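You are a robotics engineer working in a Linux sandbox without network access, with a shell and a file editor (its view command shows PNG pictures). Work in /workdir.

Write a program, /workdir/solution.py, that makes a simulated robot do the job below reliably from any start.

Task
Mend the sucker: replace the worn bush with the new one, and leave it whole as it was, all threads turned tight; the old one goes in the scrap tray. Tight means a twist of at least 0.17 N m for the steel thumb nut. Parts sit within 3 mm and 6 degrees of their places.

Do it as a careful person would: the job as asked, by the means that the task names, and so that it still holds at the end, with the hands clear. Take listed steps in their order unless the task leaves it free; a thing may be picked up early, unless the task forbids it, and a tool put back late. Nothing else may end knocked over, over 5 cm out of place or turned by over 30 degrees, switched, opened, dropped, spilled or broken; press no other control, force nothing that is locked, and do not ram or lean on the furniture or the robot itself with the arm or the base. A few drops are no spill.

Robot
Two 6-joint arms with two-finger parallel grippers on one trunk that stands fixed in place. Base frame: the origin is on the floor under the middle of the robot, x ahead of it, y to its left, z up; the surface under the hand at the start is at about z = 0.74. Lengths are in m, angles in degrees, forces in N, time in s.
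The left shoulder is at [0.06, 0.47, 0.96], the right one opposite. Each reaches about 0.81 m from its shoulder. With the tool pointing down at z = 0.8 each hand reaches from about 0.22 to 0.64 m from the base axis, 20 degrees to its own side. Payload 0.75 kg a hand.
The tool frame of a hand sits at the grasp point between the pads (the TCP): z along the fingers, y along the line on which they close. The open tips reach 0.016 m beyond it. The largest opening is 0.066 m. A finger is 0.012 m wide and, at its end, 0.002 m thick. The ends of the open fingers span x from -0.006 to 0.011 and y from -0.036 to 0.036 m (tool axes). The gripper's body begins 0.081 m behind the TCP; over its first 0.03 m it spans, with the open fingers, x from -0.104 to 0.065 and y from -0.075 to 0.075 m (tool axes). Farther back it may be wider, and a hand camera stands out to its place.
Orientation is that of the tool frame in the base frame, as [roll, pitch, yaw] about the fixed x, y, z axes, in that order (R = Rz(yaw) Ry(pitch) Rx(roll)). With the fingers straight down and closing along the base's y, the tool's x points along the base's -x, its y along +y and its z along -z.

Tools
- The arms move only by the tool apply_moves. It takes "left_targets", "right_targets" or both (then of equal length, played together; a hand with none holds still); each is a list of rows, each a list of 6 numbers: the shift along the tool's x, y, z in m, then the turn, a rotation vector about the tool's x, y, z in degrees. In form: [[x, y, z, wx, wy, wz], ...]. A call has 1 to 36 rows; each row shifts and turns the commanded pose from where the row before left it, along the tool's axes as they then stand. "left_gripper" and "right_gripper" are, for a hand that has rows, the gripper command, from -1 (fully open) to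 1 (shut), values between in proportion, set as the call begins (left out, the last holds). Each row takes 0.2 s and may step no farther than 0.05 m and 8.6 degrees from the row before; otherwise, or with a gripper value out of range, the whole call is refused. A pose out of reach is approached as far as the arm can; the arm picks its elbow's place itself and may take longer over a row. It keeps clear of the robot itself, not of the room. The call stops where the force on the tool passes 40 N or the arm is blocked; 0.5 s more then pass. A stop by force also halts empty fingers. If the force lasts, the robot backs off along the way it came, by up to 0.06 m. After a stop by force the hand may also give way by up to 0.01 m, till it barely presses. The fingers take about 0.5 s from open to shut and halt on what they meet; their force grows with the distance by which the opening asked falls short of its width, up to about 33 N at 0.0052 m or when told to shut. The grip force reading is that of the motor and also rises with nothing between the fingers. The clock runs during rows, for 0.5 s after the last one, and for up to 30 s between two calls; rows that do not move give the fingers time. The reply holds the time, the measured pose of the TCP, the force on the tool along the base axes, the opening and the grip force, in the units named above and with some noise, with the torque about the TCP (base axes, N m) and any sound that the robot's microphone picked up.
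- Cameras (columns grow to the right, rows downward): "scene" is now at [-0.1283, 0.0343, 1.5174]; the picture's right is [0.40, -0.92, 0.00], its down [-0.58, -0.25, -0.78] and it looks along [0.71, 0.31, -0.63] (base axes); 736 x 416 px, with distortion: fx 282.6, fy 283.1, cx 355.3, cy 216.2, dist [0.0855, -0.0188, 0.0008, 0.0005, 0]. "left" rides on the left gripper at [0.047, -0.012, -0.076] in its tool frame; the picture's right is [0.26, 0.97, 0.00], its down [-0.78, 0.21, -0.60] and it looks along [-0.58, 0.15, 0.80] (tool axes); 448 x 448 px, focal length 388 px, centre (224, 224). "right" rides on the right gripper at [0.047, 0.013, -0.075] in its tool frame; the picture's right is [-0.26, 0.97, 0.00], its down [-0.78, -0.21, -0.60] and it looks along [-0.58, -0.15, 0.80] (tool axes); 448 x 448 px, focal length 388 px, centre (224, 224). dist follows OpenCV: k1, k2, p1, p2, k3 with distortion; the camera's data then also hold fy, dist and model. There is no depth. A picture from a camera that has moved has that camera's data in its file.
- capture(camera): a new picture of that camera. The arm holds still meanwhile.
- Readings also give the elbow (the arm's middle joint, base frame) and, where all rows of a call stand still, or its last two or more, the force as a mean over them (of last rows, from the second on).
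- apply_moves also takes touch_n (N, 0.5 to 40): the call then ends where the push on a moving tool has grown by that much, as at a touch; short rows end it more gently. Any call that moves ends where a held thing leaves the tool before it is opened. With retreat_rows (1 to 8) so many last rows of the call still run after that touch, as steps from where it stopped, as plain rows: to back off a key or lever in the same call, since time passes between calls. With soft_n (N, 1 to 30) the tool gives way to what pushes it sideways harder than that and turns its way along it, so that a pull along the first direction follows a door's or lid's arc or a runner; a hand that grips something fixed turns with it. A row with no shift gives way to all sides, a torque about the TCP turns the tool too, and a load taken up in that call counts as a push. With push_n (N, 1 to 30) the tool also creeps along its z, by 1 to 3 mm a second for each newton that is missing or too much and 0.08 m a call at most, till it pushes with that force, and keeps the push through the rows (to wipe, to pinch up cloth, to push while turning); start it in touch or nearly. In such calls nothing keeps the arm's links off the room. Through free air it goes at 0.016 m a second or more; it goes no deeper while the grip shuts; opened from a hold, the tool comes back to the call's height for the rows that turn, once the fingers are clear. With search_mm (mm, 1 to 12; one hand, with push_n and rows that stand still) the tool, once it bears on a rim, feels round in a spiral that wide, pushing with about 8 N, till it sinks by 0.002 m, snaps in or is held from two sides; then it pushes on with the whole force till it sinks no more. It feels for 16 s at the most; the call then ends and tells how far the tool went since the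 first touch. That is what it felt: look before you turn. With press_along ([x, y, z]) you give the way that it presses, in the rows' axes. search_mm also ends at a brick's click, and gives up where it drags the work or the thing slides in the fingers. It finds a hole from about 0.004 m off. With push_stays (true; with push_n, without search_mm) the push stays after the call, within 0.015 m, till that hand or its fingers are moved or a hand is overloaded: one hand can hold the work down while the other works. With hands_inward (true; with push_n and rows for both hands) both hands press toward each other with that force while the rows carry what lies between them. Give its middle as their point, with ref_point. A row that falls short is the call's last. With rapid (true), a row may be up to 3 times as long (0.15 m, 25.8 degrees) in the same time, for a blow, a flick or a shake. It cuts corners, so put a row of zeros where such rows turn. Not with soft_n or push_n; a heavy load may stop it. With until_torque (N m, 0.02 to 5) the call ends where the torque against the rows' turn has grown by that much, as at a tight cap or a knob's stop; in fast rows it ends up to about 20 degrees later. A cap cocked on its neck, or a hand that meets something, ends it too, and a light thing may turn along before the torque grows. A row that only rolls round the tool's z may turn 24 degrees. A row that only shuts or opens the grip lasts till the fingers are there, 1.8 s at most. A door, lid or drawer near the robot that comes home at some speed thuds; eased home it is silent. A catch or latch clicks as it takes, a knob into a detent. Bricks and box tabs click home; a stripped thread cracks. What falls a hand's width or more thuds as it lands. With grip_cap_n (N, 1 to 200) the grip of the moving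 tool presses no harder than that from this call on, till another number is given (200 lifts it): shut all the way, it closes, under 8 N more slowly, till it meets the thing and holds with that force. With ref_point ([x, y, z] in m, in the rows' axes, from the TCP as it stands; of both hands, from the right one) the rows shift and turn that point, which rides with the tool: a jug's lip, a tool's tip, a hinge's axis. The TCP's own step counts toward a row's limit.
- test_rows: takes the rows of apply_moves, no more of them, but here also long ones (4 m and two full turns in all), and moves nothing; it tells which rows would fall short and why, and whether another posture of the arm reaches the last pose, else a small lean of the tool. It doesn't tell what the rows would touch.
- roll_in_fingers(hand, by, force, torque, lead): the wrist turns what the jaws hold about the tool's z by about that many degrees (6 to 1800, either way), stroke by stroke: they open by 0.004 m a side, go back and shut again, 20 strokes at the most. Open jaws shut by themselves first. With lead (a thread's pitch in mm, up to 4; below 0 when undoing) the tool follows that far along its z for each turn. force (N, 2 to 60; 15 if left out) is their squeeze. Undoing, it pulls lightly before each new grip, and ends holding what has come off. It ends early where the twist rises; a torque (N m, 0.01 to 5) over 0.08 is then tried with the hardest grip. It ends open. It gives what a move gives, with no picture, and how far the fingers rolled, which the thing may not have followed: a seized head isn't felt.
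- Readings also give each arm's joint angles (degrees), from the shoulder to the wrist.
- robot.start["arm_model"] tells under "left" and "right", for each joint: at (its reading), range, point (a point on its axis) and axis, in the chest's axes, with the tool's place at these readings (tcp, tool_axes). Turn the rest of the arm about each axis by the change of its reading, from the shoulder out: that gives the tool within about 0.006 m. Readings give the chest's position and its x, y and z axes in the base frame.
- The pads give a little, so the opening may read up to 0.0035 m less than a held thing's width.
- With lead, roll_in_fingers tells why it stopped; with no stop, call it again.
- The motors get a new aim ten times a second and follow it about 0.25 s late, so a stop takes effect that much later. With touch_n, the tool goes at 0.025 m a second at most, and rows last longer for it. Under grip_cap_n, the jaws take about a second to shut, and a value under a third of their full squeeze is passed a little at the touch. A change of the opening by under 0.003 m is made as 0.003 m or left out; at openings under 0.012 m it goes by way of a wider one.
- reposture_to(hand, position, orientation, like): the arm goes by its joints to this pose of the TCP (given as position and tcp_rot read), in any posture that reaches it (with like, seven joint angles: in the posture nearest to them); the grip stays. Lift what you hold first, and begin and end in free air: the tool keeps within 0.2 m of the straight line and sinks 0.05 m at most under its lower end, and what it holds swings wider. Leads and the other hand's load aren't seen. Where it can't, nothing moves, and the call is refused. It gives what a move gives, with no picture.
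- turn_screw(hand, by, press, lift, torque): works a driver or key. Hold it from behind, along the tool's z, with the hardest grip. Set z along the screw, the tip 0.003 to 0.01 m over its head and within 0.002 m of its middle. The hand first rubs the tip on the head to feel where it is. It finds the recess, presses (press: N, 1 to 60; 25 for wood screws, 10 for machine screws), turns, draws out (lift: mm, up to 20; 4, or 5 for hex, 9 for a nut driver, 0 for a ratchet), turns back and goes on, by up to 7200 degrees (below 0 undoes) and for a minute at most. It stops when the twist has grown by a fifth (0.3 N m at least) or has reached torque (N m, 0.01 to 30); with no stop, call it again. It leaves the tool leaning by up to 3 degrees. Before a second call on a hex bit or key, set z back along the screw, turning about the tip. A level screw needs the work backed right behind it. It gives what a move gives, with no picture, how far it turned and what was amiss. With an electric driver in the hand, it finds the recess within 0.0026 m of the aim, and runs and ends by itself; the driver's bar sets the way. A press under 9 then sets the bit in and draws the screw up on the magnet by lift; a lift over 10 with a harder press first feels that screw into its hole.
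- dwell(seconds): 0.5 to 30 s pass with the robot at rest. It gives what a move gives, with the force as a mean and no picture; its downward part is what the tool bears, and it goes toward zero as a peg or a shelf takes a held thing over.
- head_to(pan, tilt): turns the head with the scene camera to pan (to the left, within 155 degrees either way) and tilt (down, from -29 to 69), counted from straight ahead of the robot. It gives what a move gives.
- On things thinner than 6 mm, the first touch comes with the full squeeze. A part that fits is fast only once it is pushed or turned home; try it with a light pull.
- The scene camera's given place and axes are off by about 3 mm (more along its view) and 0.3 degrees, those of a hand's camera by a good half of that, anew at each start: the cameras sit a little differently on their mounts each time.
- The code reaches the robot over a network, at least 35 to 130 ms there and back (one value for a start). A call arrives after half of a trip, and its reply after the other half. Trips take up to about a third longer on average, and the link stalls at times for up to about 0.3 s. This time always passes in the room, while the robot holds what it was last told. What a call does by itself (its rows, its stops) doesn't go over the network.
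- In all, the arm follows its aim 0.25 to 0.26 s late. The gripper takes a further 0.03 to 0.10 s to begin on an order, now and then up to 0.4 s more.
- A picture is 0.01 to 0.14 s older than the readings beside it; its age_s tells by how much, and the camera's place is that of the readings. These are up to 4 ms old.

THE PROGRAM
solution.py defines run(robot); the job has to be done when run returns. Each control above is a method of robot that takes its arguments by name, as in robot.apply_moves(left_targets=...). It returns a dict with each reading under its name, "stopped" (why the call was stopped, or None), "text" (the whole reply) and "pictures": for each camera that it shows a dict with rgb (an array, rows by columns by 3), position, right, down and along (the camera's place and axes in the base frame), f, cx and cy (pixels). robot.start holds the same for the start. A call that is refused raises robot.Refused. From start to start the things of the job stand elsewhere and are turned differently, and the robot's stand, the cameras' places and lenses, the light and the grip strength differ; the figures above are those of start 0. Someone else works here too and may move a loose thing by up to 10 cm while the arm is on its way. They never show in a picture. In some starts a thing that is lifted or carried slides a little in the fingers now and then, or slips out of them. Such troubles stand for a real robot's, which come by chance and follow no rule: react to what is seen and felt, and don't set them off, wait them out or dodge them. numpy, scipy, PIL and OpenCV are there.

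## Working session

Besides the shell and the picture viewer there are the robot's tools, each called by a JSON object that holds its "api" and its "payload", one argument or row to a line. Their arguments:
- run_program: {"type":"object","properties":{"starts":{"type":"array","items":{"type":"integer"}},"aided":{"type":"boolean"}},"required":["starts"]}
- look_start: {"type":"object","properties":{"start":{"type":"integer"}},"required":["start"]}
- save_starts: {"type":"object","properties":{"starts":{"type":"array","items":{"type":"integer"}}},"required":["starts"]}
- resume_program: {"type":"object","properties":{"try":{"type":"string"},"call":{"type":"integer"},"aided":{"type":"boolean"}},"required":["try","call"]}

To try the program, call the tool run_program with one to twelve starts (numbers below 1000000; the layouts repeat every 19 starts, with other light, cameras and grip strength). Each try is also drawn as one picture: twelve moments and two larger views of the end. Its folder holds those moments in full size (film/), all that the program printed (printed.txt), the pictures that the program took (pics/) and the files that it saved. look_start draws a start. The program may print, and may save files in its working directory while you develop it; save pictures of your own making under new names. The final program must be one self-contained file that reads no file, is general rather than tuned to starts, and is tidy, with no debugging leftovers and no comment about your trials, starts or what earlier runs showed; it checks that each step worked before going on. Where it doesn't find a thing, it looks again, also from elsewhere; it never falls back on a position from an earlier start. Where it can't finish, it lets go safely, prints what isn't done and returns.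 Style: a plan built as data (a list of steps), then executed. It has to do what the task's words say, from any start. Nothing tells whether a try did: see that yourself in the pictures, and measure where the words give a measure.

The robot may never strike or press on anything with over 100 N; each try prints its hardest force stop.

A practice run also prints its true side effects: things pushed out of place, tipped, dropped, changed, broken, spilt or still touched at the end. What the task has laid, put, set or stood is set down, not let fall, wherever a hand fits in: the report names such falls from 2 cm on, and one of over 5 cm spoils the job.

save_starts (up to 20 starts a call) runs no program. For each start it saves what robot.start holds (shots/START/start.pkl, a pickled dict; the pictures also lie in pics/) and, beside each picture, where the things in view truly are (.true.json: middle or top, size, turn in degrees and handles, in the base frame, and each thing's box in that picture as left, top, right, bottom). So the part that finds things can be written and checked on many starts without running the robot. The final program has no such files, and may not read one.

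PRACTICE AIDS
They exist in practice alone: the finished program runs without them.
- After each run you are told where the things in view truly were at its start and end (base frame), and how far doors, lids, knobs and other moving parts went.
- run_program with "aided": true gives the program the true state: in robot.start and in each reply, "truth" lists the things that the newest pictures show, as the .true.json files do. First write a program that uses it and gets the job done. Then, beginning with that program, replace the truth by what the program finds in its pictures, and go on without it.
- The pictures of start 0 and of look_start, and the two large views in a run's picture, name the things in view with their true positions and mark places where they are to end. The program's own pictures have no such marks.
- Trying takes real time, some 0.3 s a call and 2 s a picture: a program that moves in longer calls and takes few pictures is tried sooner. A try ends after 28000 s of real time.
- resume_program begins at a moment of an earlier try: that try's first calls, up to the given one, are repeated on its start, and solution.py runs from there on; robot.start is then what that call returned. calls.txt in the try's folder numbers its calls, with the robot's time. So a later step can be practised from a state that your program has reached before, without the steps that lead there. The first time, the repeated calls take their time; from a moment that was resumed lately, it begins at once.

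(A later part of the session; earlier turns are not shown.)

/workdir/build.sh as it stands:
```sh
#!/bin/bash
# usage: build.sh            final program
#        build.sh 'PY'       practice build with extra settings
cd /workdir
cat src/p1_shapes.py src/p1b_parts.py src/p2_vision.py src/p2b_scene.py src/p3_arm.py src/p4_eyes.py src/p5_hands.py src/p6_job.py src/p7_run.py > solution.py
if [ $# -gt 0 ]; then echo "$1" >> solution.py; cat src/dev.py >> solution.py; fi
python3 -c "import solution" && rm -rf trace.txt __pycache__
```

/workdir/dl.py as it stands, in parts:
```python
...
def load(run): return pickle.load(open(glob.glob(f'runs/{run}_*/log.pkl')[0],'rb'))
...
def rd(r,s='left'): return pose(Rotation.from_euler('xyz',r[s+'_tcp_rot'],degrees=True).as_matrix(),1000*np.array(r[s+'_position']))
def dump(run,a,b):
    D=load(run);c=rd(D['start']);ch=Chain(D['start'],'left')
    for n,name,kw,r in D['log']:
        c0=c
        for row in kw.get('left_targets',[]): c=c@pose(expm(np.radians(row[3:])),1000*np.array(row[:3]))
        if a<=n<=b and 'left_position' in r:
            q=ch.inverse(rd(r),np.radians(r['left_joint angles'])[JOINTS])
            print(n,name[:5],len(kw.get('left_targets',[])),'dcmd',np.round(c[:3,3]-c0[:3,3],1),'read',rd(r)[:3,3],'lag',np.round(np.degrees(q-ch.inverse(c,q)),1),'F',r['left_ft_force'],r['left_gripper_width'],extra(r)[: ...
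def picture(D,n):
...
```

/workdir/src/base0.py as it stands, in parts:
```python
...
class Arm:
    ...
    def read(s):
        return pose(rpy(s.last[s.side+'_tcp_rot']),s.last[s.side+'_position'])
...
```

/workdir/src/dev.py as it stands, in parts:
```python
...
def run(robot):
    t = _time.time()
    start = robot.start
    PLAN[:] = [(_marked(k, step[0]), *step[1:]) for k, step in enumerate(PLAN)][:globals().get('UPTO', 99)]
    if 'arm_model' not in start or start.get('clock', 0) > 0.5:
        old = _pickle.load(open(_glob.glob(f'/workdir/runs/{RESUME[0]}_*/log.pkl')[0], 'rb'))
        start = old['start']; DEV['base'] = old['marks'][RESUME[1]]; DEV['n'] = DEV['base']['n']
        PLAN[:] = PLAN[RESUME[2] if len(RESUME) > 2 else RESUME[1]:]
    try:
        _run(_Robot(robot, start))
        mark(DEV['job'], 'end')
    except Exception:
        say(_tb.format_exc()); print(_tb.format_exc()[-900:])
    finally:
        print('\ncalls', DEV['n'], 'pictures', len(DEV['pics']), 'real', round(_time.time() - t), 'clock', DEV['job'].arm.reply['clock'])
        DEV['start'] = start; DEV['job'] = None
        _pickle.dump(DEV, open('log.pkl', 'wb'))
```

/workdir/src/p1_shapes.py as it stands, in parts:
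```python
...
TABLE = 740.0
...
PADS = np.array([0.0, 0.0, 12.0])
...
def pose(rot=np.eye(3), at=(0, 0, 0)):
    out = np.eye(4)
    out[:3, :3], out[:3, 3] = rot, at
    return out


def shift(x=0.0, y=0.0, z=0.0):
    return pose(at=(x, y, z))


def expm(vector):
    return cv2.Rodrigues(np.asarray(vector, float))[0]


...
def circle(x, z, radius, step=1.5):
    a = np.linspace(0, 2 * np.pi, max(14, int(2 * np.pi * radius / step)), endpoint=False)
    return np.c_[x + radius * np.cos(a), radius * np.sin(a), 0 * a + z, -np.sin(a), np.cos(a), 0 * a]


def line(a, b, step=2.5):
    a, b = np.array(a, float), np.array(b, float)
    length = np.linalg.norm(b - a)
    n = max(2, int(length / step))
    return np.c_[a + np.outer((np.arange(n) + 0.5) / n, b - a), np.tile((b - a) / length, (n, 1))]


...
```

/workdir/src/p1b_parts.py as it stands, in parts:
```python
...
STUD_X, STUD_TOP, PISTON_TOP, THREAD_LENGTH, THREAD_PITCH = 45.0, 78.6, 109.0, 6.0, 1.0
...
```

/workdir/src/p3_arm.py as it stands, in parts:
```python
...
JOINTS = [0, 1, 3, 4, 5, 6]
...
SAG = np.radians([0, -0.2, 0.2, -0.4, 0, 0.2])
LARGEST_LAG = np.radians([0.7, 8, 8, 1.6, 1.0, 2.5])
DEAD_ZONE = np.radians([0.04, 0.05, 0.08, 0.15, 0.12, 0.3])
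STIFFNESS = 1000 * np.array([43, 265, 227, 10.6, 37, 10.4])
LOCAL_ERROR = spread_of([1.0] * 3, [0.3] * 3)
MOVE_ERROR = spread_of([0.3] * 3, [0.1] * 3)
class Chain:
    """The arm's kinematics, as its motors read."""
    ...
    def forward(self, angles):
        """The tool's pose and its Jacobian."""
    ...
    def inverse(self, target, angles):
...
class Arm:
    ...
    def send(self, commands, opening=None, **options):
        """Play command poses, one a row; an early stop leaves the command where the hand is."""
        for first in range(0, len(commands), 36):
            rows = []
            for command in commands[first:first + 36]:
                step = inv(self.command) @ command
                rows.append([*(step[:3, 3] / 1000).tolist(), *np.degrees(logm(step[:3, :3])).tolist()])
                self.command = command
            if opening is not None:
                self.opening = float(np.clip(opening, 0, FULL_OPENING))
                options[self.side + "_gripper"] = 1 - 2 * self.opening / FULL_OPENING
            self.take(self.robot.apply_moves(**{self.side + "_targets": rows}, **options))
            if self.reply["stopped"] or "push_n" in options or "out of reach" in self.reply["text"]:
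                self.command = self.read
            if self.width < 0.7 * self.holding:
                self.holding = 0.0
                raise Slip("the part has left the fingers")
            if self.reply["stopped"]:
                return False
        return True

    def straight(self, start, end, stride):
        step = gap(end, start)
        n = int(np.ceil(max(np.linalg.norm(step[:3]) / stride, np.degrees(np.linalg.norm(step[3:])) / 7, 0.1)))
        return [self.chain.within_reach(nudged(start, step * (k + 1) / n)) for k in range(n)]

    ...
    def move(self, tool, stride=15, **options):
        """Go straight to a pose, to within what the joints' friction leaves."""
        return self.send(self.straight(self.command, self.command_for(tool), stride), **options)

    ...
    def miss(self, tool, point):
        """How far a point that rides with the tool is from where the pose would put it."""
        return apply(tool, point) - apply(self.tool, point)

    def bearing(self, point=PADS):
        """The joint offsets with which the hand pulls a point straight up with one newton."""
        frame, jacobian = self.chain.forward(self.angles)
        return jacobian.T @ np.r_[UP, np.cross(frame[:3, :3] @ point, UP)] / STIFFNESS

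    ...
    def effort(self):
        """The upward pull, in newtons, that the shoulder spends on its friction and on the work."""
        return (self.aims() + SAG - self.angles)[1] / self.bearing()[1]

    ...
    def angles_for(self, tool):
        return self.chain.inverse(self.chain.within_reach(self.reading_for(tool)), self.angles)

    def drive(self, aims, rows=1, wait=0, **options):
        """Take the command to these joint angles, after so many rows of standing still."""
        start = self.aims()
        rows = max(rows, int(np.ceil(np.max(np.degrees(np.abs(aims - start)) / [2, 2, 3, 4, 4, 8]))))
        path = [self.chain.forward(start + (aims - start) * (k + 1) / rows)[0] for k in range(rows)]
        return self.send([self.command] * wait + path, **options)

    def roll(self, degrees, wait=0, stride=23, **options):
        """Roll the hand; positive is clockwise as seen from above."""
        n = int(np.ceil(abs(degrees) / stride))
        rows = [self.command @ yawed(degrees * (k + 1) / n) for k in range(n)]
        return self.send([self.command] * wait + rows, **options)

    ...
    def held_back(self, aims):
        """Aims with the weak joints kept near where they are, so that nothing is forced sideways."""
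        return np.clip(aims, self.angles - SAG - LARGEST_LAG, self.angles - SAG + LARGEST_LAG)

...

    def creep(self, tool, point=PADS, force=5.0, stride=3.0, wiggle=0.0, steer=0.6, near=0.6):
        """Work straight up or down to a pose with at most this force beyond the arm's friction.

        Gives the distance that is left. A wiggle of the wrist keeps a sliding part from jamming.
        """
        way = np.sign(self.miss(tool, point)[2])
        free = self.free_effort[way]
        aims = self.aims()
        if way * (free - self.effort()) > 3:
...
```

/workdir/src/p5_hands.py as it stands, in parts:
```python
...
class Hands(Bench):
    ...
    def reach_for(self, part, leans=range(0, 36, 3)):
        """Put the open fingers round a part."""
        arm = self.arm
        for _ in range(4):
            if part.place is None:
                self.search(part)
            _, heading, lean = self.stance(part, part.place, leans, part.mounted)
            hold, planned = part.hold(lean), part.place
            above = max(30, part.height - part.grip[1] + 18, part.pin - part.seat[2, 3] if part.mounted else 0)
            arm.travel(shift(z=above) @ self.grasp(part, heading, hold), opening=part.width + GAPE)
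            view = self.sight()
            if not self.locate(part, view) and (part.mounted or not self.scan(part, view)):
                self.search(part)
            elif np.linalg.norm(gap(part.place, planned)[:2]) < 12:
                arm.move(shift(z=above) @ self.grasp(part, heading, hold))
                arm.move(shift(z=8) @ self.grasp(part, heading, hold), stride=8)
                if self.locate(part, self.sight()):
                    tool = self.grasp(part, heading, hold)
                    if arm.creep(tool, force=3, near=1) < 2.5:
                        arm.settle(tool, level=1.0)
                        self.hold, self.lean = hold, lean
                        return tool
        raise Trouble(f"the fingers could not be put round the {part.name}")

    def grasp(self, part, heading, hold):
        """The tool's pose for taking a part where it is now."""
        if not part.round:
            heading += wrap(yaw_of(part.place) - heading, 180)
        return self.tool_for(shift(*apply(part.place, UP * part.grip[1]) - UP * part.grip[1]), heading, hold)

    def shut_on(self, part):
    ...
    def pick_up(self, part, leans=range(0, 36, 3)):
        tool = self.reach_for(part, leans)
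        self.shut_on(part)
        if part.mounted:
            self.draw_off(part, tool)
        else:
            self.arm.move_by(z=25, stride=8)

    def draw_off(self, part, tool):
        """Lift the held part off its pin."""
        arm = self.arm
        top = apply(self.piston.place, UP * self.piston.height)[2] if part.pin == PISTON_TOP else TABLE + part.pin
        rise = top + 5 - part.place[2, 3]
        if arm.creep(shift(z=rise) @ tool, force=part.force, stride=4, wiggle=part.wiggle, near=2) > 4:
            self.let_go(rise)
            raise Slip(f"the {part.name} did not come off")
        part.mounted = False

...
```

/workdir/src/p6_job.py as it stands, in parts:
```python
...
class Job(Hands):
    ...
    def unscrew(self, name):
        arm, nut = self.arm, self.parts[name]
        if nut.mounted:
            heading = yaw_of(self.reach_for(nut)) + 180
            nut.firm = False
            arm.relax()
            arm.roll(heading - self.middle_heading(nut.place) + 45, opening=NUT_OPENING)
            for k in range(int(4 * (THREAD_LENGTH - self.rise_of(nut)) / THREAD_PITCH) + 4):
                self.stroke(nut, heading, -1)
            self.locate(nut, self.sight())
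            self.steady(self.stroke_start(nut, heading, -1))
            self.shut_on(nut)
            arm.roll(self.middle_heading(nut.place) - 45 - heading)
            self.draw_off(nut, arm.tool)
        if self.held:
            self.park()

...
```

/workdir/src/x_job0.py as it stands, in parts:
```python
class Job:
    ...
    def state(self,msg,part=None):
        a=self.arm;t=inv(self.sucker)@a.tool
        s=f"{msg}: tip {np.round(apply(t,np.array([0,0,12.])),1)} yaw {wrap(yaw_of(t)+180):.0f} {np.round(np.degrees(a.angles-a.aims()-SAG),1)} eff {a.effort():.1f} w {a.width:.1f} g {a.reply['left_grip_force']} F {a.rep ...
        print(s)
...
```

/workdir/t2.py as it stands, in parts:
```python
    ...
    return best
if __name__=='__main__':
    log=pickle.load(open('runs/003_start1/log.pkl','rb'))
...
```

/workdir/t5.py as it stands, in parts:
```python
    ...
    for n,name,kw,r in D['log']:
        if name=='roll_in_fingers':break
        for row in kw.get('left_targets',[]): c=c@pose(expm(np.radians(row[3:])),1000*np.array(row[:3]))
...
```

```bash
cd /workdir && cut -c1-200 runs/015*/trace.txt | head -70; wc solution.py
```

```text
   0 == 0 @call 0 clock 0.0
   0 ##### survey
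   1 . pads [ 304.3 -562.5  246. ] hd 0 lag [-0.3  1.  -0.6  1.2  0.1 -0.5] eff 15.4 w 65.9 g 0 F [10.  5.  3.] Tz 0.03   
   2 > calibrate
   2   > look_at [503.48 258.   800.  ] 280 0 rough=True
   3     . pads [-71.4 -49.9 222.6] hd -26 lag [ 0.3  0.  -0.1  0.3  0.4  0.1] eff 0.3 w 65.9 g 0 F [-6.  3. -1.] Tz 0.01   
   4     < sight 0.69/1260  corr [-9.2  2.2  0.7] [-3.1  1.7  2.7]
   5   < find_mount True 0.93/140
   5   > look_at [503.48 258.   800.  ] 210 -40 rough=True
   6     . pads [-51.8   1.4 160.1] hd -66 lag [ 0.2  0.   0.1  0.7  0.3 -0.2] eff 0.2 w 65.9 g 0 F [-11.   5.   0.] Tz 0.06   
   7     < sight 0.64/943  corr [0.2 1.1 0.3] [-0.2  0.3  0.2]
   7   > look_at [503.48 258.   800.  ] 210 20 rough=True
   8     . pads [-31.  -42.8 160.4] hd -6 lag [-0.1  0.   0.   0.5  0.2 -0.6] eff 0.3 w 65.9 g 0 F [-12.   8.  -1.] Tz -0.06   
   9     < sight 0.68/1272  corr [-0.8 -0.7 -0.2] [ 0.2 -0.  -0. ]
   9 == 1 @call 9 clock 17.7
   9 ##### take_off cup
   9 > reach_for cup 
   9   < stance (0.00,-25.71,0)
  10   . pads [  6.2  -0.2 146.6] hd -26 lag [ 0.   0.1 -1.3  0.6  0.8 -0.2] eff 1.1 w 47.0 g 0 F [ 3. -2.  5.] Tz -0.03   
  11   < sight 0.68/606  corr [-0.1  0.6 -0.7] [ 0.   0.2 -0. ]
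  11   < locate cup True 0.80/137 foot [ 0.1  0.  98.8] mid [0.1 0. ] tilt 0.3 | true [0. 0.] foot 99 tilt 0
  12   . pads [  6.    0.  144.7] hd -26 lag [-0.   0.3 -1.3  0.6  0.7 -0.3] eff 2.6 w 47.0 g 0 F [ 3. -2.  4.] Tz 0.04   
  13   . pads [  5.3   0.2 122.8] hd -26 lag [-0.   0.1 -0.9  0.6  0.5 -0.2] eff 0.6 w 47.0 g 0 F [ 3. -1.  5.] Tz 0.04   
  14   < sight 0.62/591  corr [ 0.5 -0.1 -0. ] [-0.1  0.1  0.1]
  14   < locate cup True 0.75/134 foot [ 0.1  0.  98.6] mid [0.1 0.1] tilt 0.5 | true [0. 0.] foot 99 tilt 0
  14   > creep @[  2.    0.8 122.6] force=3 near=1
  15     . pads [  3.    0.4 116.5] hd -26 lag [-0.1  0.1 -0.8  0.6  0.1 -0.2] eff 0.6 w 47.0 g 0 F [-1.  1.  3.] Tz 0.03   
  16     . pads [  1.6   0.  113.2] hd -26 lag [-0.1  0.3 -1.1  0.8  0.7 -0.4] eff 2.3 w 47.0 g 0 F [-0.  0.  4.] Tz 0.0   
  17     . pads [  1.1   1.3 109.8] hd -26 lag [-0.2  0.3 -1.   0.7  0.6 -0.4] eff 2.8 w 47.0 g 0 F [ 5. -1.  5.] Tz 0.02   
  17   < creep -0.80
  17   > settle @[  2.    0.8 122.6] level=1.00
  18     . pads [  1.5   0.4 110.2] hd -26 lag [-0.1  0.2 -0.9  0.5  0.6 -0.3] eff 2.0 w 47.0 g 0 F [ 0. -0.  5.] Tz 0.08   
  18   < settle True
  19 . pads [  1.4   0.2 109.7] hd -26 lag [-0.   0.3 -1.   0.4  0.7 -0.1] eff 3.0 w 29.7 g 33 F [-2.  0.  3.] Tz 0.01   
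  20 . pads [  1.5   0.3 110.2] hd -26 lag [-0.   0.4  0.2  0.3  0.1 -0. ] eff 3.8 w 29.7 g 33 F [-6.  4. -3.] Tz -0.05   
  20 > draw_off cup @[  2.    0.8 122.6]
  20   > creep @[  2.    0.8 138. ] force=32 stride=4 wiggle=0 near=2
  21     . foot [  0.6   0.4 102.8] hd -26 lag [ 0.   2.1  0.   0.9  1.  -0.5] eff 18.9 w 29.7 g 33 F [-7.  3. -9.] Tz 0.0   
  22     . foot [  0.7   0.6 106.4] hd -26 lag [ 0.1  2.3 -0.4  0.7  0.7 -0.4] eff 21.1 w 29.7 g 33 F [ 6. -4. -8.] Tz 0.0   
  23     . foot [  0.7   0.4 106.5] hd -26 lag [ 0.2  2.9 -0.5  0.6  0.5 -0.2] eff 26.3 w 29.7 g 33 F [ 13.  -6. -12.] Tz -0.04   
  24     . foot [  0.5   0.5 106.6] hd -26 lag [ 0.3  3.6 -0.4  0.8  0.8 -0.3] eff 32.9 w 29.7 g 33 F [ 23. -13. -14.] Tz 0.01   
  25     . foot [  0.7   0.5 106.6] hd -26 lag [ 0.4  4.2 -0.2  0.8  0.7 -0.3] eff 38.7 w 29.7 g 33 F [ 24. -13. -17.] Tz 0.06   
  26     . foot [  0.8   0.5 106.6] hd -26 lag [ 0.5  4.9 -0.1  0.9  0.9 -0.2] eff 45.3 w 29.7 g 33 F [ 29. -16. -20.] Tz 0.02   
  27     . foot [  0.9   0.6 106.6] hd -26 lag [ 0.   0.2 -0.2  0.4  0.  -0.2] eff 1.8 w 29.7 g 33 F [ 6. -2.  1.] Tz 0.05 !stopped in row 2 (left hand): the force on the tool passed its limit a  
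  27   < creep 7.43
  27   > let_go 15.40
  28     . foot [  0.8   0.5 106.6] hd -26 lag [ 0.   0.5  0.2  0.3  0.1 -0. ] eff 4.5 w 29.7 g 33 F [-11.   5.  -6.] Tz -0.04   
  29     . pads [  2.6   1.3 118.5] hd -26 lag [0.  0.5 0.2 0.2 0.1 0. ] eff 4.4 w 46.7 g 0 F [ 0.  0. -2.] Tz 0.08   
  30     . pads [  1.9   0.9 125.4] hd -26 lag [ 0.   1.3  0.5  0.2 -0.3  0.2] eff 11.9 w 46.7 g 0 F [ 1.  0. -8.] Tz -0.01   
  30 < draw_off RAISED Slip the cup did not come off
  30 STEP RAISED the cup did not come off
  30 Traceback (most recent call last):
  File "solution.py", line 1519, in run
    _run(_Robot(robot, start))
    ~~~~^^^^^^^^^^^^^^^^^^^^^^
  File "solution.py", line 1366, in run
    step(job, *arguments)
    ~~~~^^^^^^^^^^^^^^^^^
  File "solution.py", line 1504, in g
    try: return f(job, *a)
                ~^^^^^^^^^
  File "solution.py", line 1295, in take_off
    self.pick_up(part)
    ~~~~~~~~~~~~^^^^^^
  File "solution.py", line 1124, in pick_up
    self.draw_off(part, tool)
    ~~~~~~~~~~~~~^^^^^^^^^^^^
  File "solution.py", line 1440, in g
    try: r = f(s, *a, **k)
             ~^^^^^^^^^^^^
 1526  8717 73093 solution.py
```

```bash
cd /workdir && cat > t10.py <<'EOF'
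from dl import *
def dj(run,a,b,side='left'):
    D=load(run);c=rd(D['start']);ch=Chain(D['start'],'left');q0=None
    for n,name,kw,r in D['log']:
        for row in kw.get('left_targets',[]): c=c@pose(expm(np.radians(row[3:])),1000*np.array(row[:3]))
        if 'left_position' not in r: continue
        if a<=n<=b:
            q=ch.inverse(rd(r),np.radians(r['left_joint angles'])[JOINTS]);aim=ch.inverse(c,q)
            if q0 is None:q0=q
            print(n,'q',np.degrees(q-q0),'aim',np.degrees(aim+SAG-q0),'z',rd(r)[:3,3],'F',r['left_ft_force'],r['left_torque'],r.get('heard',''),(r['stopped'] or '')[:20])
        if r['stopped']: c=rd(r)
dj('015',20,28);print();dj('008',24,36);print();dj('009',19,26)
EOF
python3 t10.py
```

```text
20 q [0. 0. 0. 0. 0. 0.] aim [ 0.01 -0.41 -0.22 -0.28 -0.09  0.01] z [512.  251.8 861.4] F [-5.5, 3.7, -2.6] [0.11, 0.02, -0.05]  
21 q [-0.    0.11 -1.14 -0.08  1.3  -0.46] aim [-0.02 -1.94 -1.14 -1.01  0.25  0.01] z [513.4 251.5 866. ] F [-6.9, 2.7, -9.0] [-0.12, -0.03, 0.0]  
22 q [ 0.06 -0.27 -1.19 -0.28  1.55 -0.14] aim [-0.05 -2.57 -0.84 -1.01  0.88  0.21] z [513.5 251.6 869.7] F [5.5, -3.9, -8.4] [-0.13, 0.07, 0.0]  
23 q [ 0.08 -0.28 -1.19 -0.28  1.57 -0.03] aim [-0.12 -3.14 -0.68 -0.86  1.09  0.21] z [513.4 251.5 869.8] F [13.3, -6.5, -12.4] [-0.32, -0.3, -0.04]  
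24 q [ 0.07 -0.39 -1.02 -0.28  1.4  -0.12] aim [-0.19 -3.97 -0.58 -1.04  0.65  0.21] z [513.3 251.6 869.9] F [23.2, -12.8, -14.4] [0.17, 0.22, 0.01]  
25 q [ 0.12 -0.52 -0.78 -0.39  1.09 -0.12] aim [-0.27 -4.73 -0.59 -1.23  0.41  0.21] z [513.3 251.5 869.9] F [23.7, -13.2, -17.0] [0.03, 0.38, 0.06]  
26 q [ 0.16 -0.5  -0.82 -0.5   1.11 -0.03] aim [-0.37 -5.42 -0.74 -1.37  0.24  0.21] z [513.4 251.4 869.9] F [28.9, -16.2, -19.6] [0.12, 0.45, 0.02]  
27 q [ 0.12 -0.55 -0.74 -0.39  0.97 -0.11] aim [-0.49 -5.86 -0.7  -1.26  0.11  0.21] z [513.5 251.4 869.9] F [6.2, -2.1, 1.0] [0.07, 0.29, 0.05]  stopped in row 2 (le
28 q [ 0.12 -0.5  -0.83 -0.39  1.11 -0.11] aim [ 0.12 -0.98 -1.02 -0.7   0.96 -0.11] z [513.4 251.4 869.9] F [-11.1, 5.4, -5.5] [-0.01, -0.46, -0.04]  

24 q [0. 0. 0. 0. 0. 0.] aim [ 0.08 -0.96  0.5  -0.69 -0.35  0.4 ] z [511.1 252.  862.5] F [-1.0, 0.9, 0.8] [-0.26, -0.27, 0.04]  
26 q [ 0.06  0.06 -0.44 -0.03  0.6   0.02] aim [ 0.08 -1.35  0.15 -0.63  0.39  0.27] z [511.2 251.6 864.1] F [-2.8, 2.1, -2.8] [-0.32, -0.46, -0.04]  
27 q [ 0.05  0.   -0.64 -0.    0.99 -0.05] aim [ 0.08 -1.73 -0.23 -0.57  1.13  0.14] z [511.1 251.8 865.5] F [2.7, 0.4, -9.1] [-0.38, -0.65, -0.06]  
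29 q [ 0.12 -0.09 -1.07 -0.02  1.73 -0.14] aim [ 0.08 -2.09 -0.62 -0.52  1.88  0.01] z [510.9 251.4 868.4] F [4.4, -3.1, -10.4] [-0.35, -0.64, -0.07]  
30 q [ 0.11 -0.34 -1.14  0.01  2.03 -0.3 ] aim [ 0.08 -2.45 -1.03 -0.46  2.63 -0.11] z [510.7 251.6 870.8] F [5.2, -2.3, -14.3] [-0.46, -0.74, -0.1]  
32 q [ 0.11 -1.16 -1.27  0.14  2.9  -0.39] aim [ 0.08 -2.79 -1.46 -0.41  3.4  -0.24] z [509.6 252.  878.4] F [2.9, -2.5, -8.5] [-0.17, -0.31, 0.04] pop 
33 q [ 0.1  -1.64 -1.55  0.14  3.85 -0.6 ] aim [ 0.08 -3.12 -1.9  -0.36  4.16 -0.37] z [508.7 252.8 883.8] F [-1.0, -0.5, -7.1] [-0.09, -0.31, -0.09]  
35 q [ 0.13 -1.87 -2.2   0.21  4.85 -0.83] aim [ 0.08 -3.44 -2.37 -0.31  4.94 -0.5 ] z [508.8 252.5 888.9] F [0.2, 0.6, -8.4] [-0.07, -0.33, -0.07]  
36 q [ 0.1  -2.25 -2.35  0.23  5.24 -0.83] aim [ 0.08 -3.75 -2.85 -0.26  5.72 -0.62] z [508.8 252.8 892.9] F [-0.1, -0.2, -7.8] [-0.08, -0.36, -0.07]  

19 q [0. 0. 0. 0. 0. 0.] aim [ 0.04 -0.73  0.1  -0.47 -0.18  0.33] z [510.6 252.  860. ] F [-5.8, 3.2, -1.7] [-0.08, -0.29, -0.09]  
20 q [-0.   -0.02 -0.35 -0.17  0.11  0.14] aim [-0.02 -0.86 -0.04 -0.44 -0.13  0.3 ] z [512.3 251.7 862. ] F [2.6, -1.5, -1.8] [0.06, 0.17, 0.01]  
21 q [-0.03 -0.01 -0.36 -0.01  0.11  0.13] aim [-0.02 -0.86 -0.04 -0.44 -0.13  0.3 ] z [512.2 251.5 861.9] F [3.8, -2.8, -0.5] [0.22, 0.15, -0.03]  
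23 q [-0.05 -2.67 -4.22  0.5   7.42 -0.89] aim [-0.02 -4.24 -4.39  0.08  7.51 -0.94] z [511.  252.3 903.2] F [1.2, -0.5, -8.0] [-0.06, -0.31, -0.06] pop 
25 q [ 10.88  -5.39  28.76  -3.91 -24.88  16.1 ] aim [ 11.05  -5.21  29.6   -4.37 -25.39  16.35] z [394.5 225.9 781.1] F [3.5, -1.5, 4.0] [0.18, 0.29, 0.12]  
```

```bash
cd /workdir && cat > t10.py <<'EOF'
from dl import *
def dj(run,a,b,side='left'):
    D=load(run);c=rd(D['start']);ch=Chain(D['start'],'left');q0=None
    for n,name,kw,r in D['log']:
        for row in kw.get('left_targets',[]): c=c@pose(expm(np.radians(row[3:])),1000*np.array(row[:3]))
        if 'left_position' not in r: continue
        if a<=n<=b:
            q=ch.inverse(rd(r),np.radians(r['left_joint angles'])[JOINTS]);aim=ch.inverse(c,q)
            J=ch.forward(q)[1];tau=J.T@np.r_[r['left_ft_force'],1000*np.array(r['left_torque'])]/1000
            print(n,'tau',tau,'kp*lag',(q-aim-SAG)*STIFFNESS/1000,r.get('heard',''),(r['stopped'] or '')[:20])
        if r['stopped']: c=rd(r)
    print(J[:3].T, r['left_elbow'],r['left_joint angles'])
dj('015',14,30);print();dj('008',24,36)
EOF
python3 t10.py
```

```text
15 tau [-0.13 -1.62 -0.54  0.    0.22  0.04] kp*lag [-0.06  0.28 -3.22  0.1   0.08 -0.04]  
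16 tau [ 0.06 -1.63 -0.64 -0.08  0.43 -0.02] kp*lag [-0.1   1.18 -4.28  0.15  0.45 -0.07]  
17 tau [-0.45 -2.59 -2.51 -0.18 -0.61 -0.  ] kp*lag [-0.16  1.43 -4.02  0.13  0.37 -0.07]  
18 tau [ 0.01 -2.11 -1.16  0.06  0.24  0.06] kp*lag [-0.08  1.02 -3.72  0.1   0.41 -0.05]  
19 tau [ 0.11 -1.33 -0.31  0.05  0.34  0.01] kp*lag [-0.03  1.49 -4.02  0.08  0.46 -0.02]  
20 tau [-0.42  2.02  2.83 -0.18  1.39 -0.05] kp*lag [-0.    1.91  0.86  0.05  0.06 -0.  ]  
21 tau [0.29 5.14 4.69 0.37 1.38 0.  ] kp*lag [ 0.02  9.48  0.02  0.17  0.68 -0.08]  
22 tau [ 0.57  3.63  0.36  0.39 -1.34  0.  ] kp*lag [ 0.09 10.61 -1.4   0.14  0.43 -0.06]  
23 tau [ 0.08  4.49 -1.38  0.15 -3.38 -0.01] kp*lag [ 0.15 13.23 -2.02  0.11  0.31 -0.04]  
24 tau [ 0.72  5.13 -3.66  0.15 -5.02 -0.01] kp*lag [ 0.2  16.54 -1.74  0.14  0.49 -0.06]  
25 tau [ 0.74  6.46 -3.04  0.41 -5.05  0.04] kp*lag [ 0.29 19.46 -0.76  0.15  0.44 -0.06]  
26 tau [ 1.    7.33 -4.01  0.4  -6.15 -0.01] kp*lag [ 0.4  22.77 -0.32  0.16  0.56 -0.04]  
27 tau [-0.45 -0.8  -1.95 -0.14 -1.    0.03] kp*lag [ 0.46 24.56 -0.17  0.16  0.56 -0.06]  stopped in row 2 (le
28 tau [ 0.02  3.47  4.88 -0.01  2.06 -0.01] kp*lag [ 0.    2.25  0.78  0.06  0.1  -0.  ]  
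29 tau [-0.24  1.48  0.94  0.09  0.23  0.06] kp*lag [0.01 2.2  0.86 0.04 0.09 0.01]  
30 tau [-0.32  3.58  1.78  0.05 -0.4   0.01] kp*lag [ 0.01  5.98  1.9   0.03 -0.22  0.03]  
[[-218.2  -452.8    -0.  ]
 [ -73.87   38.29 -502.42]
 [-263.06  136.34 -283.07]
 [ -91.05 -165.42  -13.82]
 [-175.09   96.3     1.17]
 [   0.04   -0.      0.  ]] [0.255, 0.3691, 1.1728] [27.4, 34.6, 0.0, 74.3, -4.4, 71.4, 0.1]

24 tau [-0.23 -0.63 -0.18  0.05 -0.1   0.09] kp*lag [-0.06  4.46 -2.    0.13  0.22 -0.07]  
26 tau [-0.3   1.18  1.35  0.06  0.17  0.04] kp*lag [-0.01  6.52 -2.33  0.11  0.14 -0.05]  
27 tau [-0.71  3.6   1.19 -0.1  -1.06  0.04] kp*lag [-0.03  8.   -1.63  0.11 -0.09 -0.03]  
29 tau [ 0.5   3.98  0.6   0.28 -1.69  0.03] kp*lag [ 0.03  9.25 -1.81  0.09 -0.09 -0.03]  
30 tau [-0.    5.78  1.51  0.21 -1.85  0.02] kp*lag [ 0.02  9.77 -0.45  0.09 -0.39 -0.03]  
32 tau [ 0.45  3.58  0.98  0.33 -1.01  0.09] kp*lag [ 0.02  7.55  0.73  0.1  -0.32 -0.03] pop 
33 tau [ 0.53  3.27  1.96  0.25 -0.13 -0.05] kp*lag [ 0.01  6.86  1.41  0.09 -0.2  -0.04]  
35 tau [-0.24  3.87  2.18 -0.02 -0.21 -0.03] kp*lag [ 0.03  7.28  0.67  0.1  -0.06 -0.06]  
36 tau [ 0.18  3.53  1.95  0.12 -0.28 -0.03] kp*lag [ 0.01  6.94  1.99  0.09 -0.31 -0.04]  Traceback (most recent call last):
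  File "/workdir/t10.py", line 13, in <module>
    dj('015',14,30);print();dj('008',24,36)
                            ~~^^^^^^^^^^^^^
  File "/workdir/t10.py", line 12, in dj
    print(J[:3].T, r['left_elbow'],r['left_joint angles'])
                   ~^^^^^^^^^^^^^^
KeyError: 'left_elbow'
```

```bash
cd /workdir && cat > t11.py <<'EOF'
from dl import *
def data(run):
    D=load(run);c=rd(D['start']);ch=Chain(D['start'],'left');out=[];qp=None
    for n,name,kw,r in D['log']:
        for row in kw.get('left_targets',[]): c=c@pose(expm(np.radians(row[3:])),1000*np.array(row[:3]))
        if 'left_position' not in r: continue
        q=ch.inverse(rd(r),np.radians(r['left_joint angles'])[JOINTS]);aim=ch.inverse(c,q)
        if r['stopped'] or name=='roll_in_fingers' or 'push_n' in kw or 'out of reach' in r['text']: c=rd(r)
        elif name=='apply_moves' and 'left_targets' in kw and qp is not None:
            J=ch.forward(q)[1];tau=J.T@np.r_[r['left_ft_force'],1000*np.array(r['left_torque'])]/1000
            out.append(np.r_[n,tau,np.degrees(q-aim-SAG),np.degrees(q-qp),r['left_gripper_width']*1000,r['left_grip_force']])
        qp=q
    return np.array(out)
if __name__=='__main__':
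    A=np.vstack([data(r) for r in ('008','009','015')])
    ims=[]
    for j in range(6):
        im=np.full((400,460,3),255,np.uint8);x=A[:,7+j];y=A[:,1+j];sx=max(np.percentile(np.abs(x),99),.5)*1.1;sy=np.percentile(np.abs(y),99)*1.1
        cv2.line(im,(230,0),(230,400),(0,0,0));cv2.line(im,(0,200),(460,200),(0,0,0))
        for a,b,d,g in zip(x,y,A[:,13+j],A[:,-1]):
            cv2.circle(im,(int(230+230*a/sx),int(200-200*b/sy)),3,(0,0,255) if d>0.05 else (255,0,0) if d<-0.05 else (0,160,0),-1 if g<10 else 1)
        cv2.putText(im,f'j{j+1} lag+-{sx:.1f} tau+-{sy:.2f}',(5,15),0,.5,(0,0,0));ims.append(im)
    cv2.imwrite('v/a.png',np.vstack([np.hstack(ims[:3]),np.hstack(ims[3:])]))
EOF
python3 t11.py
```

```text
(no output)
```

View /workdir/v/a.png

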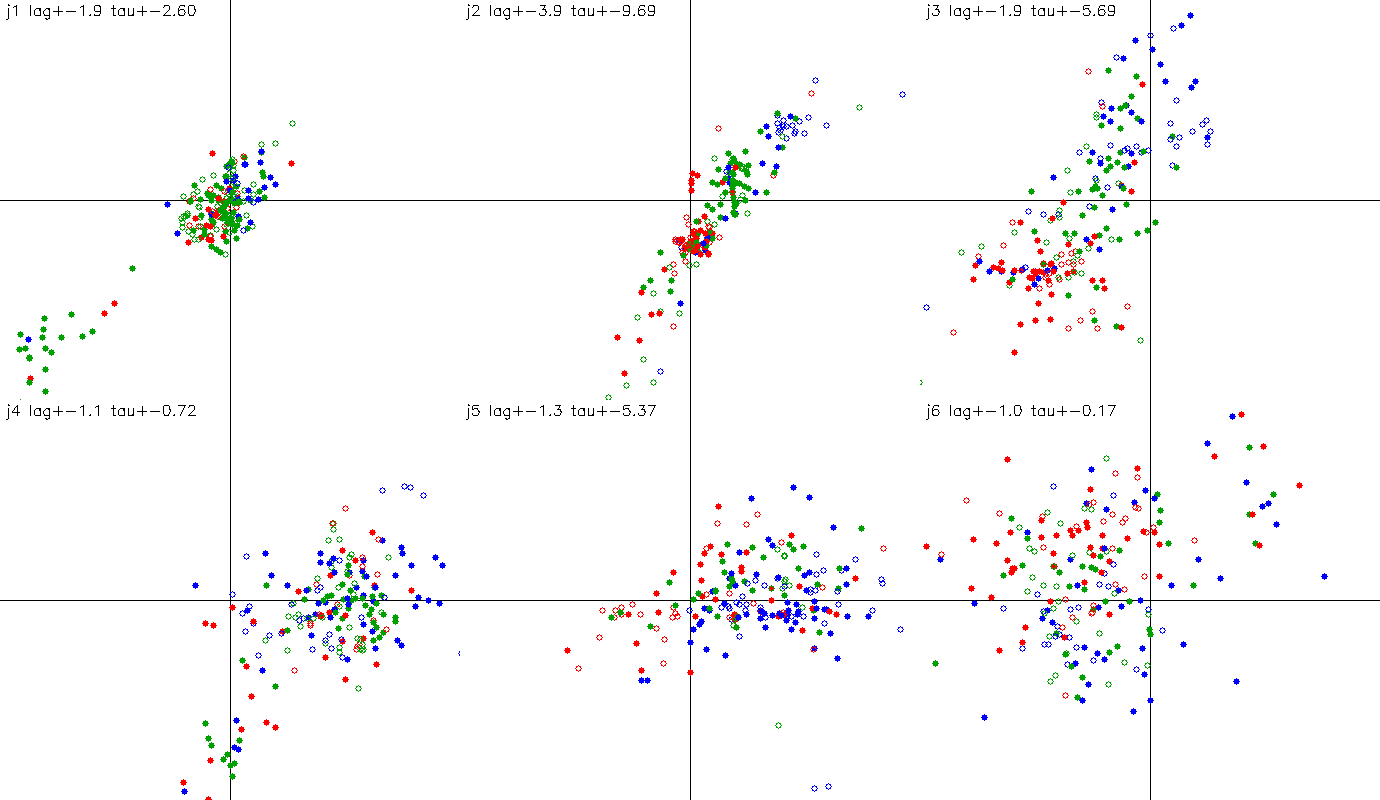

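```bash
cd /workdir && python3 - <<'EOF'
s=open('src/p3_arm.py').read()
a=s.index('    def creep(')
s=s[:a]+'''    def creep(self, tool, point=PADS, force=5.0, stride=3.0, wiggle=0.0, near=0.6):
        """Work straight up or down to a pose with at most this force beyond the arm's friction.

        Gives the distance that is left. A wiggle of the wrist keeps a sliding part from jamming.
        """
        way = np.sign(self.miss(tool, point)[2])
        free, gearing = self.free_effort[way], EFFORT_PER_NEWTON[way]
        aims = self.aims()
        if way * (free - self.effort()) > 3:
            aims += (free - 1.5 * way - self.effort()) * self.bearing(point)
        progress, turned, idle = stride, 0.0, 0
        for _ in range(int(2 * abs(self.miss(tool, point)[2]) / stride + force) + 20):
            left = way * self.miss(tool, point)[2]
            if left <= near or idle >= 2:
                break
            here = shift(z=-way * left) @ tool
            step = min(stride, left)
            rest = self.angles_for(here)
            ahead = self.angles_for(shift(z=way * step) @ here) - rest
            share = np.clip(progress / step, 0, 1)
            load = way * (self.effort() - free) / gearing
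            room = min(force - load, FORCE_LIMIT - np.linalg.norm(self.reply[self.side + "_ft_force"]))
            astray = rest - self.angles
            astray[5] += turned
            aims += 0.6 * (share if load > 2 else 1) * astray * (np.abs(astray) > DEAD_ZONE)
            push = way * gearing * min(1.1 * step * (1 - share), room)
            aims = self.held_back(aims) + ahead * share + push * self.bearing(point)
            swing = -np.radians(wiggle) * (np.sign(turned) or 1) - turned
            aims[5], turned = aims[5] + swing, turned + swing
            if not self.drive(aims, 1 + int(step / 3.1)):
                break
            progress = left - way * self.miss(tool, point)[2]
            idle = idle + 1 if room < 1 and progress < 0.3 else 0
            if progress > 0.6 * step and way * (self.effort() - free) < 0:
                free = self.effort()
        if turned:
            self.roll(np.degrees(turned))
        return way * self.miss(tool, point)[2]
'''
s=s.replace('''LOCAL_ERROR = ''','''EFFORT_PER_NEWTON = {1: 2.2, -1: 1.0}
FORCE_LIMIT = 38.0
LOCAL_ERROR = ''',1)
s=s.replace("LARGEST_LAG = np.radians([0.7, 8, 8,","LARGEST_LAG = np.radians([0.7, 11, 8,")
open('src/p3_arm.py','w').write(s)
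s=open('src/p5_hands.py').read()
s=s.replace('''                arm.move(shift(z=above) @ self.grasp(part, heading, hold))
                arm.move(shift(z=8) @ self.grasp(part, heading, hold), stride=8)
''','''                miss = arm.miss(shift(z=7) @ self.grasp(part, heading, hold), PADS)
                aside = shift(*miss[:2], -4) @ arm.command
                arm.send([aside] + arm.straight(aside, shift(*miss) @ arm.command, 8))
''')
s=s.replace('''        tool = self.reach_for(part, leans)
        self.shut_on(part)
        if part.mounted:
            self.draw_off(part, tool)''','''        self.reach_for(part, leans)
        self.shut_on(part)
        if part.mounted:
            self.draw_off(part)''')
s=s.replace("def draw_off(self, part, tool):","def draw_off(self, part):").replace("arm.creep(shift(z=rise) @ tool, force=part.force","arm.creep(shift(z=rise) @ arm.tool, force=part.force")
s=s.replace('''        rise = top + 5 - part.place[2, 3]
''','''        rise = max(top, TABLE + PISTON_TOP + 9 if part.pin == PISTON_TOP else 0) + 4 - part.place[2, 3]
''')
open('src/p5_hands.py','w').write(s)
s=open('src/p6_job.py').read()
s=s.replace("self.draw_off(nut, arm.tool)","self.draw_off(nut)")
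open('src/p6_job.py','w').write(s)
s=open('src/dev.py').read()
s=s.replace("print(_tb.format_exc()[-900:])","print(_tb.format_exc()[-350:])")
open('src/dev.py','w').write(s)
EOF
./build.sh 'UPTO=4'
```

```text
(no output)
```

{"api": "run_program", "payload": {
  "starts": [0],
  "aided": true
}}

```text
start 0: the program ran to its end; ended at 41 s after 30 calls; force stops 0; side effects: lifter cup is still touched; picture: runs/016_start0/film.png
truly, at the start (base frame, m): sucker piston middle [0.509, 0.255, 0.802], turned -45.0 degrees; new bush middle [0.333, 0.271, 0.755], turned 20.0 degrees; blue cover plate middle [0.509, 0.255, 0.804], turned -45.0 degrees; white spacer ring middle [0.509, 0.255, 0.832], turned -45.0 degrees; steel thumb nut middle [0.477, 0.286, 0.814], turned -45.0 degrees; steel thumb nut middle [0.541, 0.223, 0.814], turned -45.0 degrees; red sucker cup middle [0.509, 0.255, 0.847], turned -45.0 degrees; worn bush middle [0.509, 0.255, 0.793], turned -45.0 degrees; scrap tray top [0.516, -0.134, 0.744], turned -56.0 degrees; scrap tray middle [0.516, -0.134, 0.752], turned -56.0 degrees
truly, at the end (base frame, m): sucker piston middle [0.51, 0.254, 0.811], turned -46.0 degrees; new bush middle [0.333, 0.271, 0.755], turned 20.0 degrees; blue cover plate middle [0.509, 0.255, 0.804], turned -45.0 degrees; white spacer ring middle [0.512, 0.254, 0.841], turned -44.0 degrees; steel thumb nut middle [0.477, 0.286, 0.814], turned -45.0 degrees; steel thumb nut middle [0.541, 0.223, 0.814], turned -45.0 degrees; red sucker cup middle [0.389, 0.352, 0.762], turned -39.0 degrees; scrap tray top [0.516, -0.134, 0.744], turned -56.0 degrees; scrap tray middle [0.516, -0.134, 0.752], turned -56.0 degrees; leaflet middle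 [0.749, 0.534, 0.873], turned -44.0 degrees
0 survey () @0; 1 take_off ('cup',) @9; [30: something is in the way of the cup] ))
    ~~~~~~~~~~~~~^^^^^^^^^^^^^^^^^^^^^^^^^^^^^^^^^^^^^^^^^^^^^^^^^^^^^^^^^^^^^^^^^^^^^^^^
  File "solution.py", line 1445, in g
    try: r = f(s, *a, **k)
             ~^^^^^^^^^^^^
  File "solution.py", line 1162, in set_down
    raise Trouble(f"something is in the way of the {part.name}")
<run_path>.Trouble: something is in the way of the cup


calls 30 pictures 8 real 39 clock 41.1
```

```bash
cd /workdir && cut -c1-170 runs/016*/trace.txt | sed -n '15,200p'
```

```text
   9 == 1 @call 9 clock 17.0
   9 ##### take_off cup
   9 > reach_for cup 
   9   < stance (0.00,-25.70,0)
  10   . pads [  5.8   0.6 145.9] hd -26 lag [-0.  -0.  -1.   0.4  0.4 -0.4] eff -0.1 w 47.0 g 0 F [ 3. -1.  5.] Tz -0.03   
  11   < sight 0.70/602  corr [-0.1  0.7 -0.1] [ 0.   0.2 -0. ]
  11   < locate cup True 0.78/137 foot [ 0.1  0.  98.7] mid [0.1 0.1] tilt 0.4 | true [0. 0.] foot 99 tilt 0
  12   . pads [  2.5  -0.  117.2] hd -26 lag [ 0.1  0.  -1.   0.5  0.4 -0.5] eff 0.4 w 47.0 g 0 F [ 3. -2.  5.] Tz 0.0   
  13   < sight 0.60/593  corr [ 0.2  0.1 -0.4] [-0.1  0.1  0.1]
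  13   < locate cup True 0.72/134 foot [ 0.1  0.1 98.7] mid [0.1 0.1] tilt 0.2 | true [0. 0.] foot 99 tilt 0
  13   > creep @[  2.    0.8 122.7] force=3 near=1
  14     . pads [  1.2  -0.2 112.1] hd -26 lag [-0.  -0.  -1.   0.8  0.5 -0.6] eff -0.2 w 47.0 g 0 F [ 3. -1.  5.] Tz 0.01   
  15     . pads [  0.8   1.6 108.7] hd -26 lag [-0.1  0.3 -1.2  0.6  0.7 -0.4] eff 2.8 w 47.0 g 0 F [ 2. -1.  4.] Tz 0.05   
  15   < creep -1.96
  15   > settle @[  2.    0.8 122.7] level=1.00
  16     . pads [  1.3   1.4 108.6] hd -26 lag [-0.1  0.3 -1.2  0.3  0.7 -0.2] eff 3.0 w 47.0 g 0 F [-1.  1.  3.] Tz -0.01   
  16   < settle True
  17 . pads [  1.1   1.2 108.4] hd -26 lag [-0.   0.3 -1.1  0.3  0.7 -0.2] eff 2.7 w 29.7 g 33 F [ 4. -2.  2.] Tz 0.07   
  18 . pads [  1.4   1.2 108.6] hd -25 lag [ 0.   0.4  0.3  0.3 -0.1  0.1] eff 3.8 w 29.7 g 34 F [-12.   6.  -1.] Tz -0.01   
  18 > draw_off cup
  18   > creep @[  1.4   1.2 143.9] force=32 stride=4 wiggle=0 near=2
  19     . foot [  0.2   0.9 100.8] hd -26 lag [ 0.1  1.9  0.4  0.8  0.6 -0.1] eff 17.8 w 29.7 g 33 F [-5.  2. -9.] Tz 0.06   
  20     . foot [  0.7   1.  102.1] hd -26 lag [ 0.1  2.4  0.1  0.7  0.4 -0.2] eff 21.8 w 29.7 g 33 F [ 8. -4. -8.] Tz -0.05   
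  21     . foot [  0.3   1.3 106.2] hd -26 lag [ 0.1  2.8  0.5  1.   0.7 -0.4] eff 26.0 w 29.7 g 34 F [  6.  -6. -15.] Tz 0.01   
  22     . foot [  0.3   1.2 106.3] hd -26 lag [ 0.3  3.3  0.5  0.6  0.3 -0.3] eff 30.0 w 29.7 g 33 F [  1.  -2. -19.] Tz -0.04   
  23     . foot [  2.2   2.1 111.4] hd -26 lag [ 0.5  4.   0.8  0.9  0.6 -0.2] eff 36.3 w 29.7 g 33 F [  5.  -4. -19.] Tz -0.03  !HEARD pop 
  24     . foot [  9.3   8.5 140.8] hd -26 lag [ 0.2  1.6 -0.   0.3 -0.1 -0.2] eff 14.0 w 29.7 g 34 F [ 8. -5. -5.] Tz -0.04   
  24   < creep -21.01
  24 < free_spot @[-150.8  -13.9    0. ]
  24 > set_down @[-150.8  -13.9    0. ]
  24   < stance (0.00,-19.87,0)
  25   . foot [-144.4  -14.3   20.4] hd -20 lag [ 0.  -0.3 -0.8  1.2  0.5 -0.8] eff -3.3 w 29.7 g 33 F [ 3. -0.  5.] Tz 0.09   
  26   < see_held cup 0.74/91  moved [0.9 0.2 2.2] [-1.2  2.4 -0. ] foot [-143.7  -13.6   22.5] tilt 2.6 | true [-143.  -14.] foot 23 tilt 2
  26   < sight 0.54/119  corr [ 0.6  0.2 -0. ] [-0.  -0.1  0. ]
  26   > creep @[-149.9  -13.9   17.9] [ 1.63 -0.06 21.83] force=2
  27     . foot [-153.3  -18.1   16.7] hd -18 lag [ 0.   0.2 -0.9  0.5  0.6  0. ] eff 3.0 w 29.7 g 34 F [ 6. -2.  1.] Tz 0.09   
  28     . foot [-156.7  -18.7   13.4] hd -19 lag [-0.1  0.1 -0.7  1.   0.1 -0.5] eff 1.8 w 29.7 g 34 F [ 6. -2.  1.] Tz 0.1   
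  29     . foot [-154.6  -17.3   13.2] hd -19 lag [-0.1 -0.3 -0.9  1.1  0.8 -0.7] eff -3.5 w 29.7 g 33 F [ 2. -1.  4.] Tz 0.05   
  30     . foot [-154.3  -15.9   13. ] hd -19 lag [-0.   0.1 -0.7  0.5  0.7  0.1] eff 1.5 w 29.7 g 33 F [2. 0. 1.] Tz 0.09   
  30   < creep 16.97
  30 < set_down RAISED Trouble something is in the way of the cup
  30 STEP RAISED something is in the way of the cup
  30 Traceback (most recent call last):
  File "solution.py", line 1524, in run
    _run(_Robot(robot, start))
    ~~~~^^^^^^^^^^^^^^^^^^^^^^
  File "solution.py", line 1371, in run
    step(job, *arguments)
    ~~~~^^^^^^^^^^^^^^^^^
  File "solution.py", line 1509, in g
    try: return f(job, *a)
                ~^^^^^^^^^
  File "solution.py", line 1302, in take_off
    self.park()
    ~~~~~~~~~^^
  File "solution.py", line 1170, in park
    self.set_down(self.free_spot(part, apply(toward, np.array([125, 0, 0])), [self.arm]))
    ~~~~~~~~~~~~~^^^^^^^^^^^^^^^^^^^^^^^^^^^^^^^^^^^^^^^^^^^^^^^^^^^^^^^^^^^^^^^^^^^^^^^^
  File "solution.py", line 1445, in g
    try: r = f(s, *a, **k)
             ~^^^^^^^^^^^^
  File "solution.py", line 1162, in set_down
    raise Trouble(f"something is in the way of the {part.name}")
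<run_path>.Trouble: something is in the way of the cup
```

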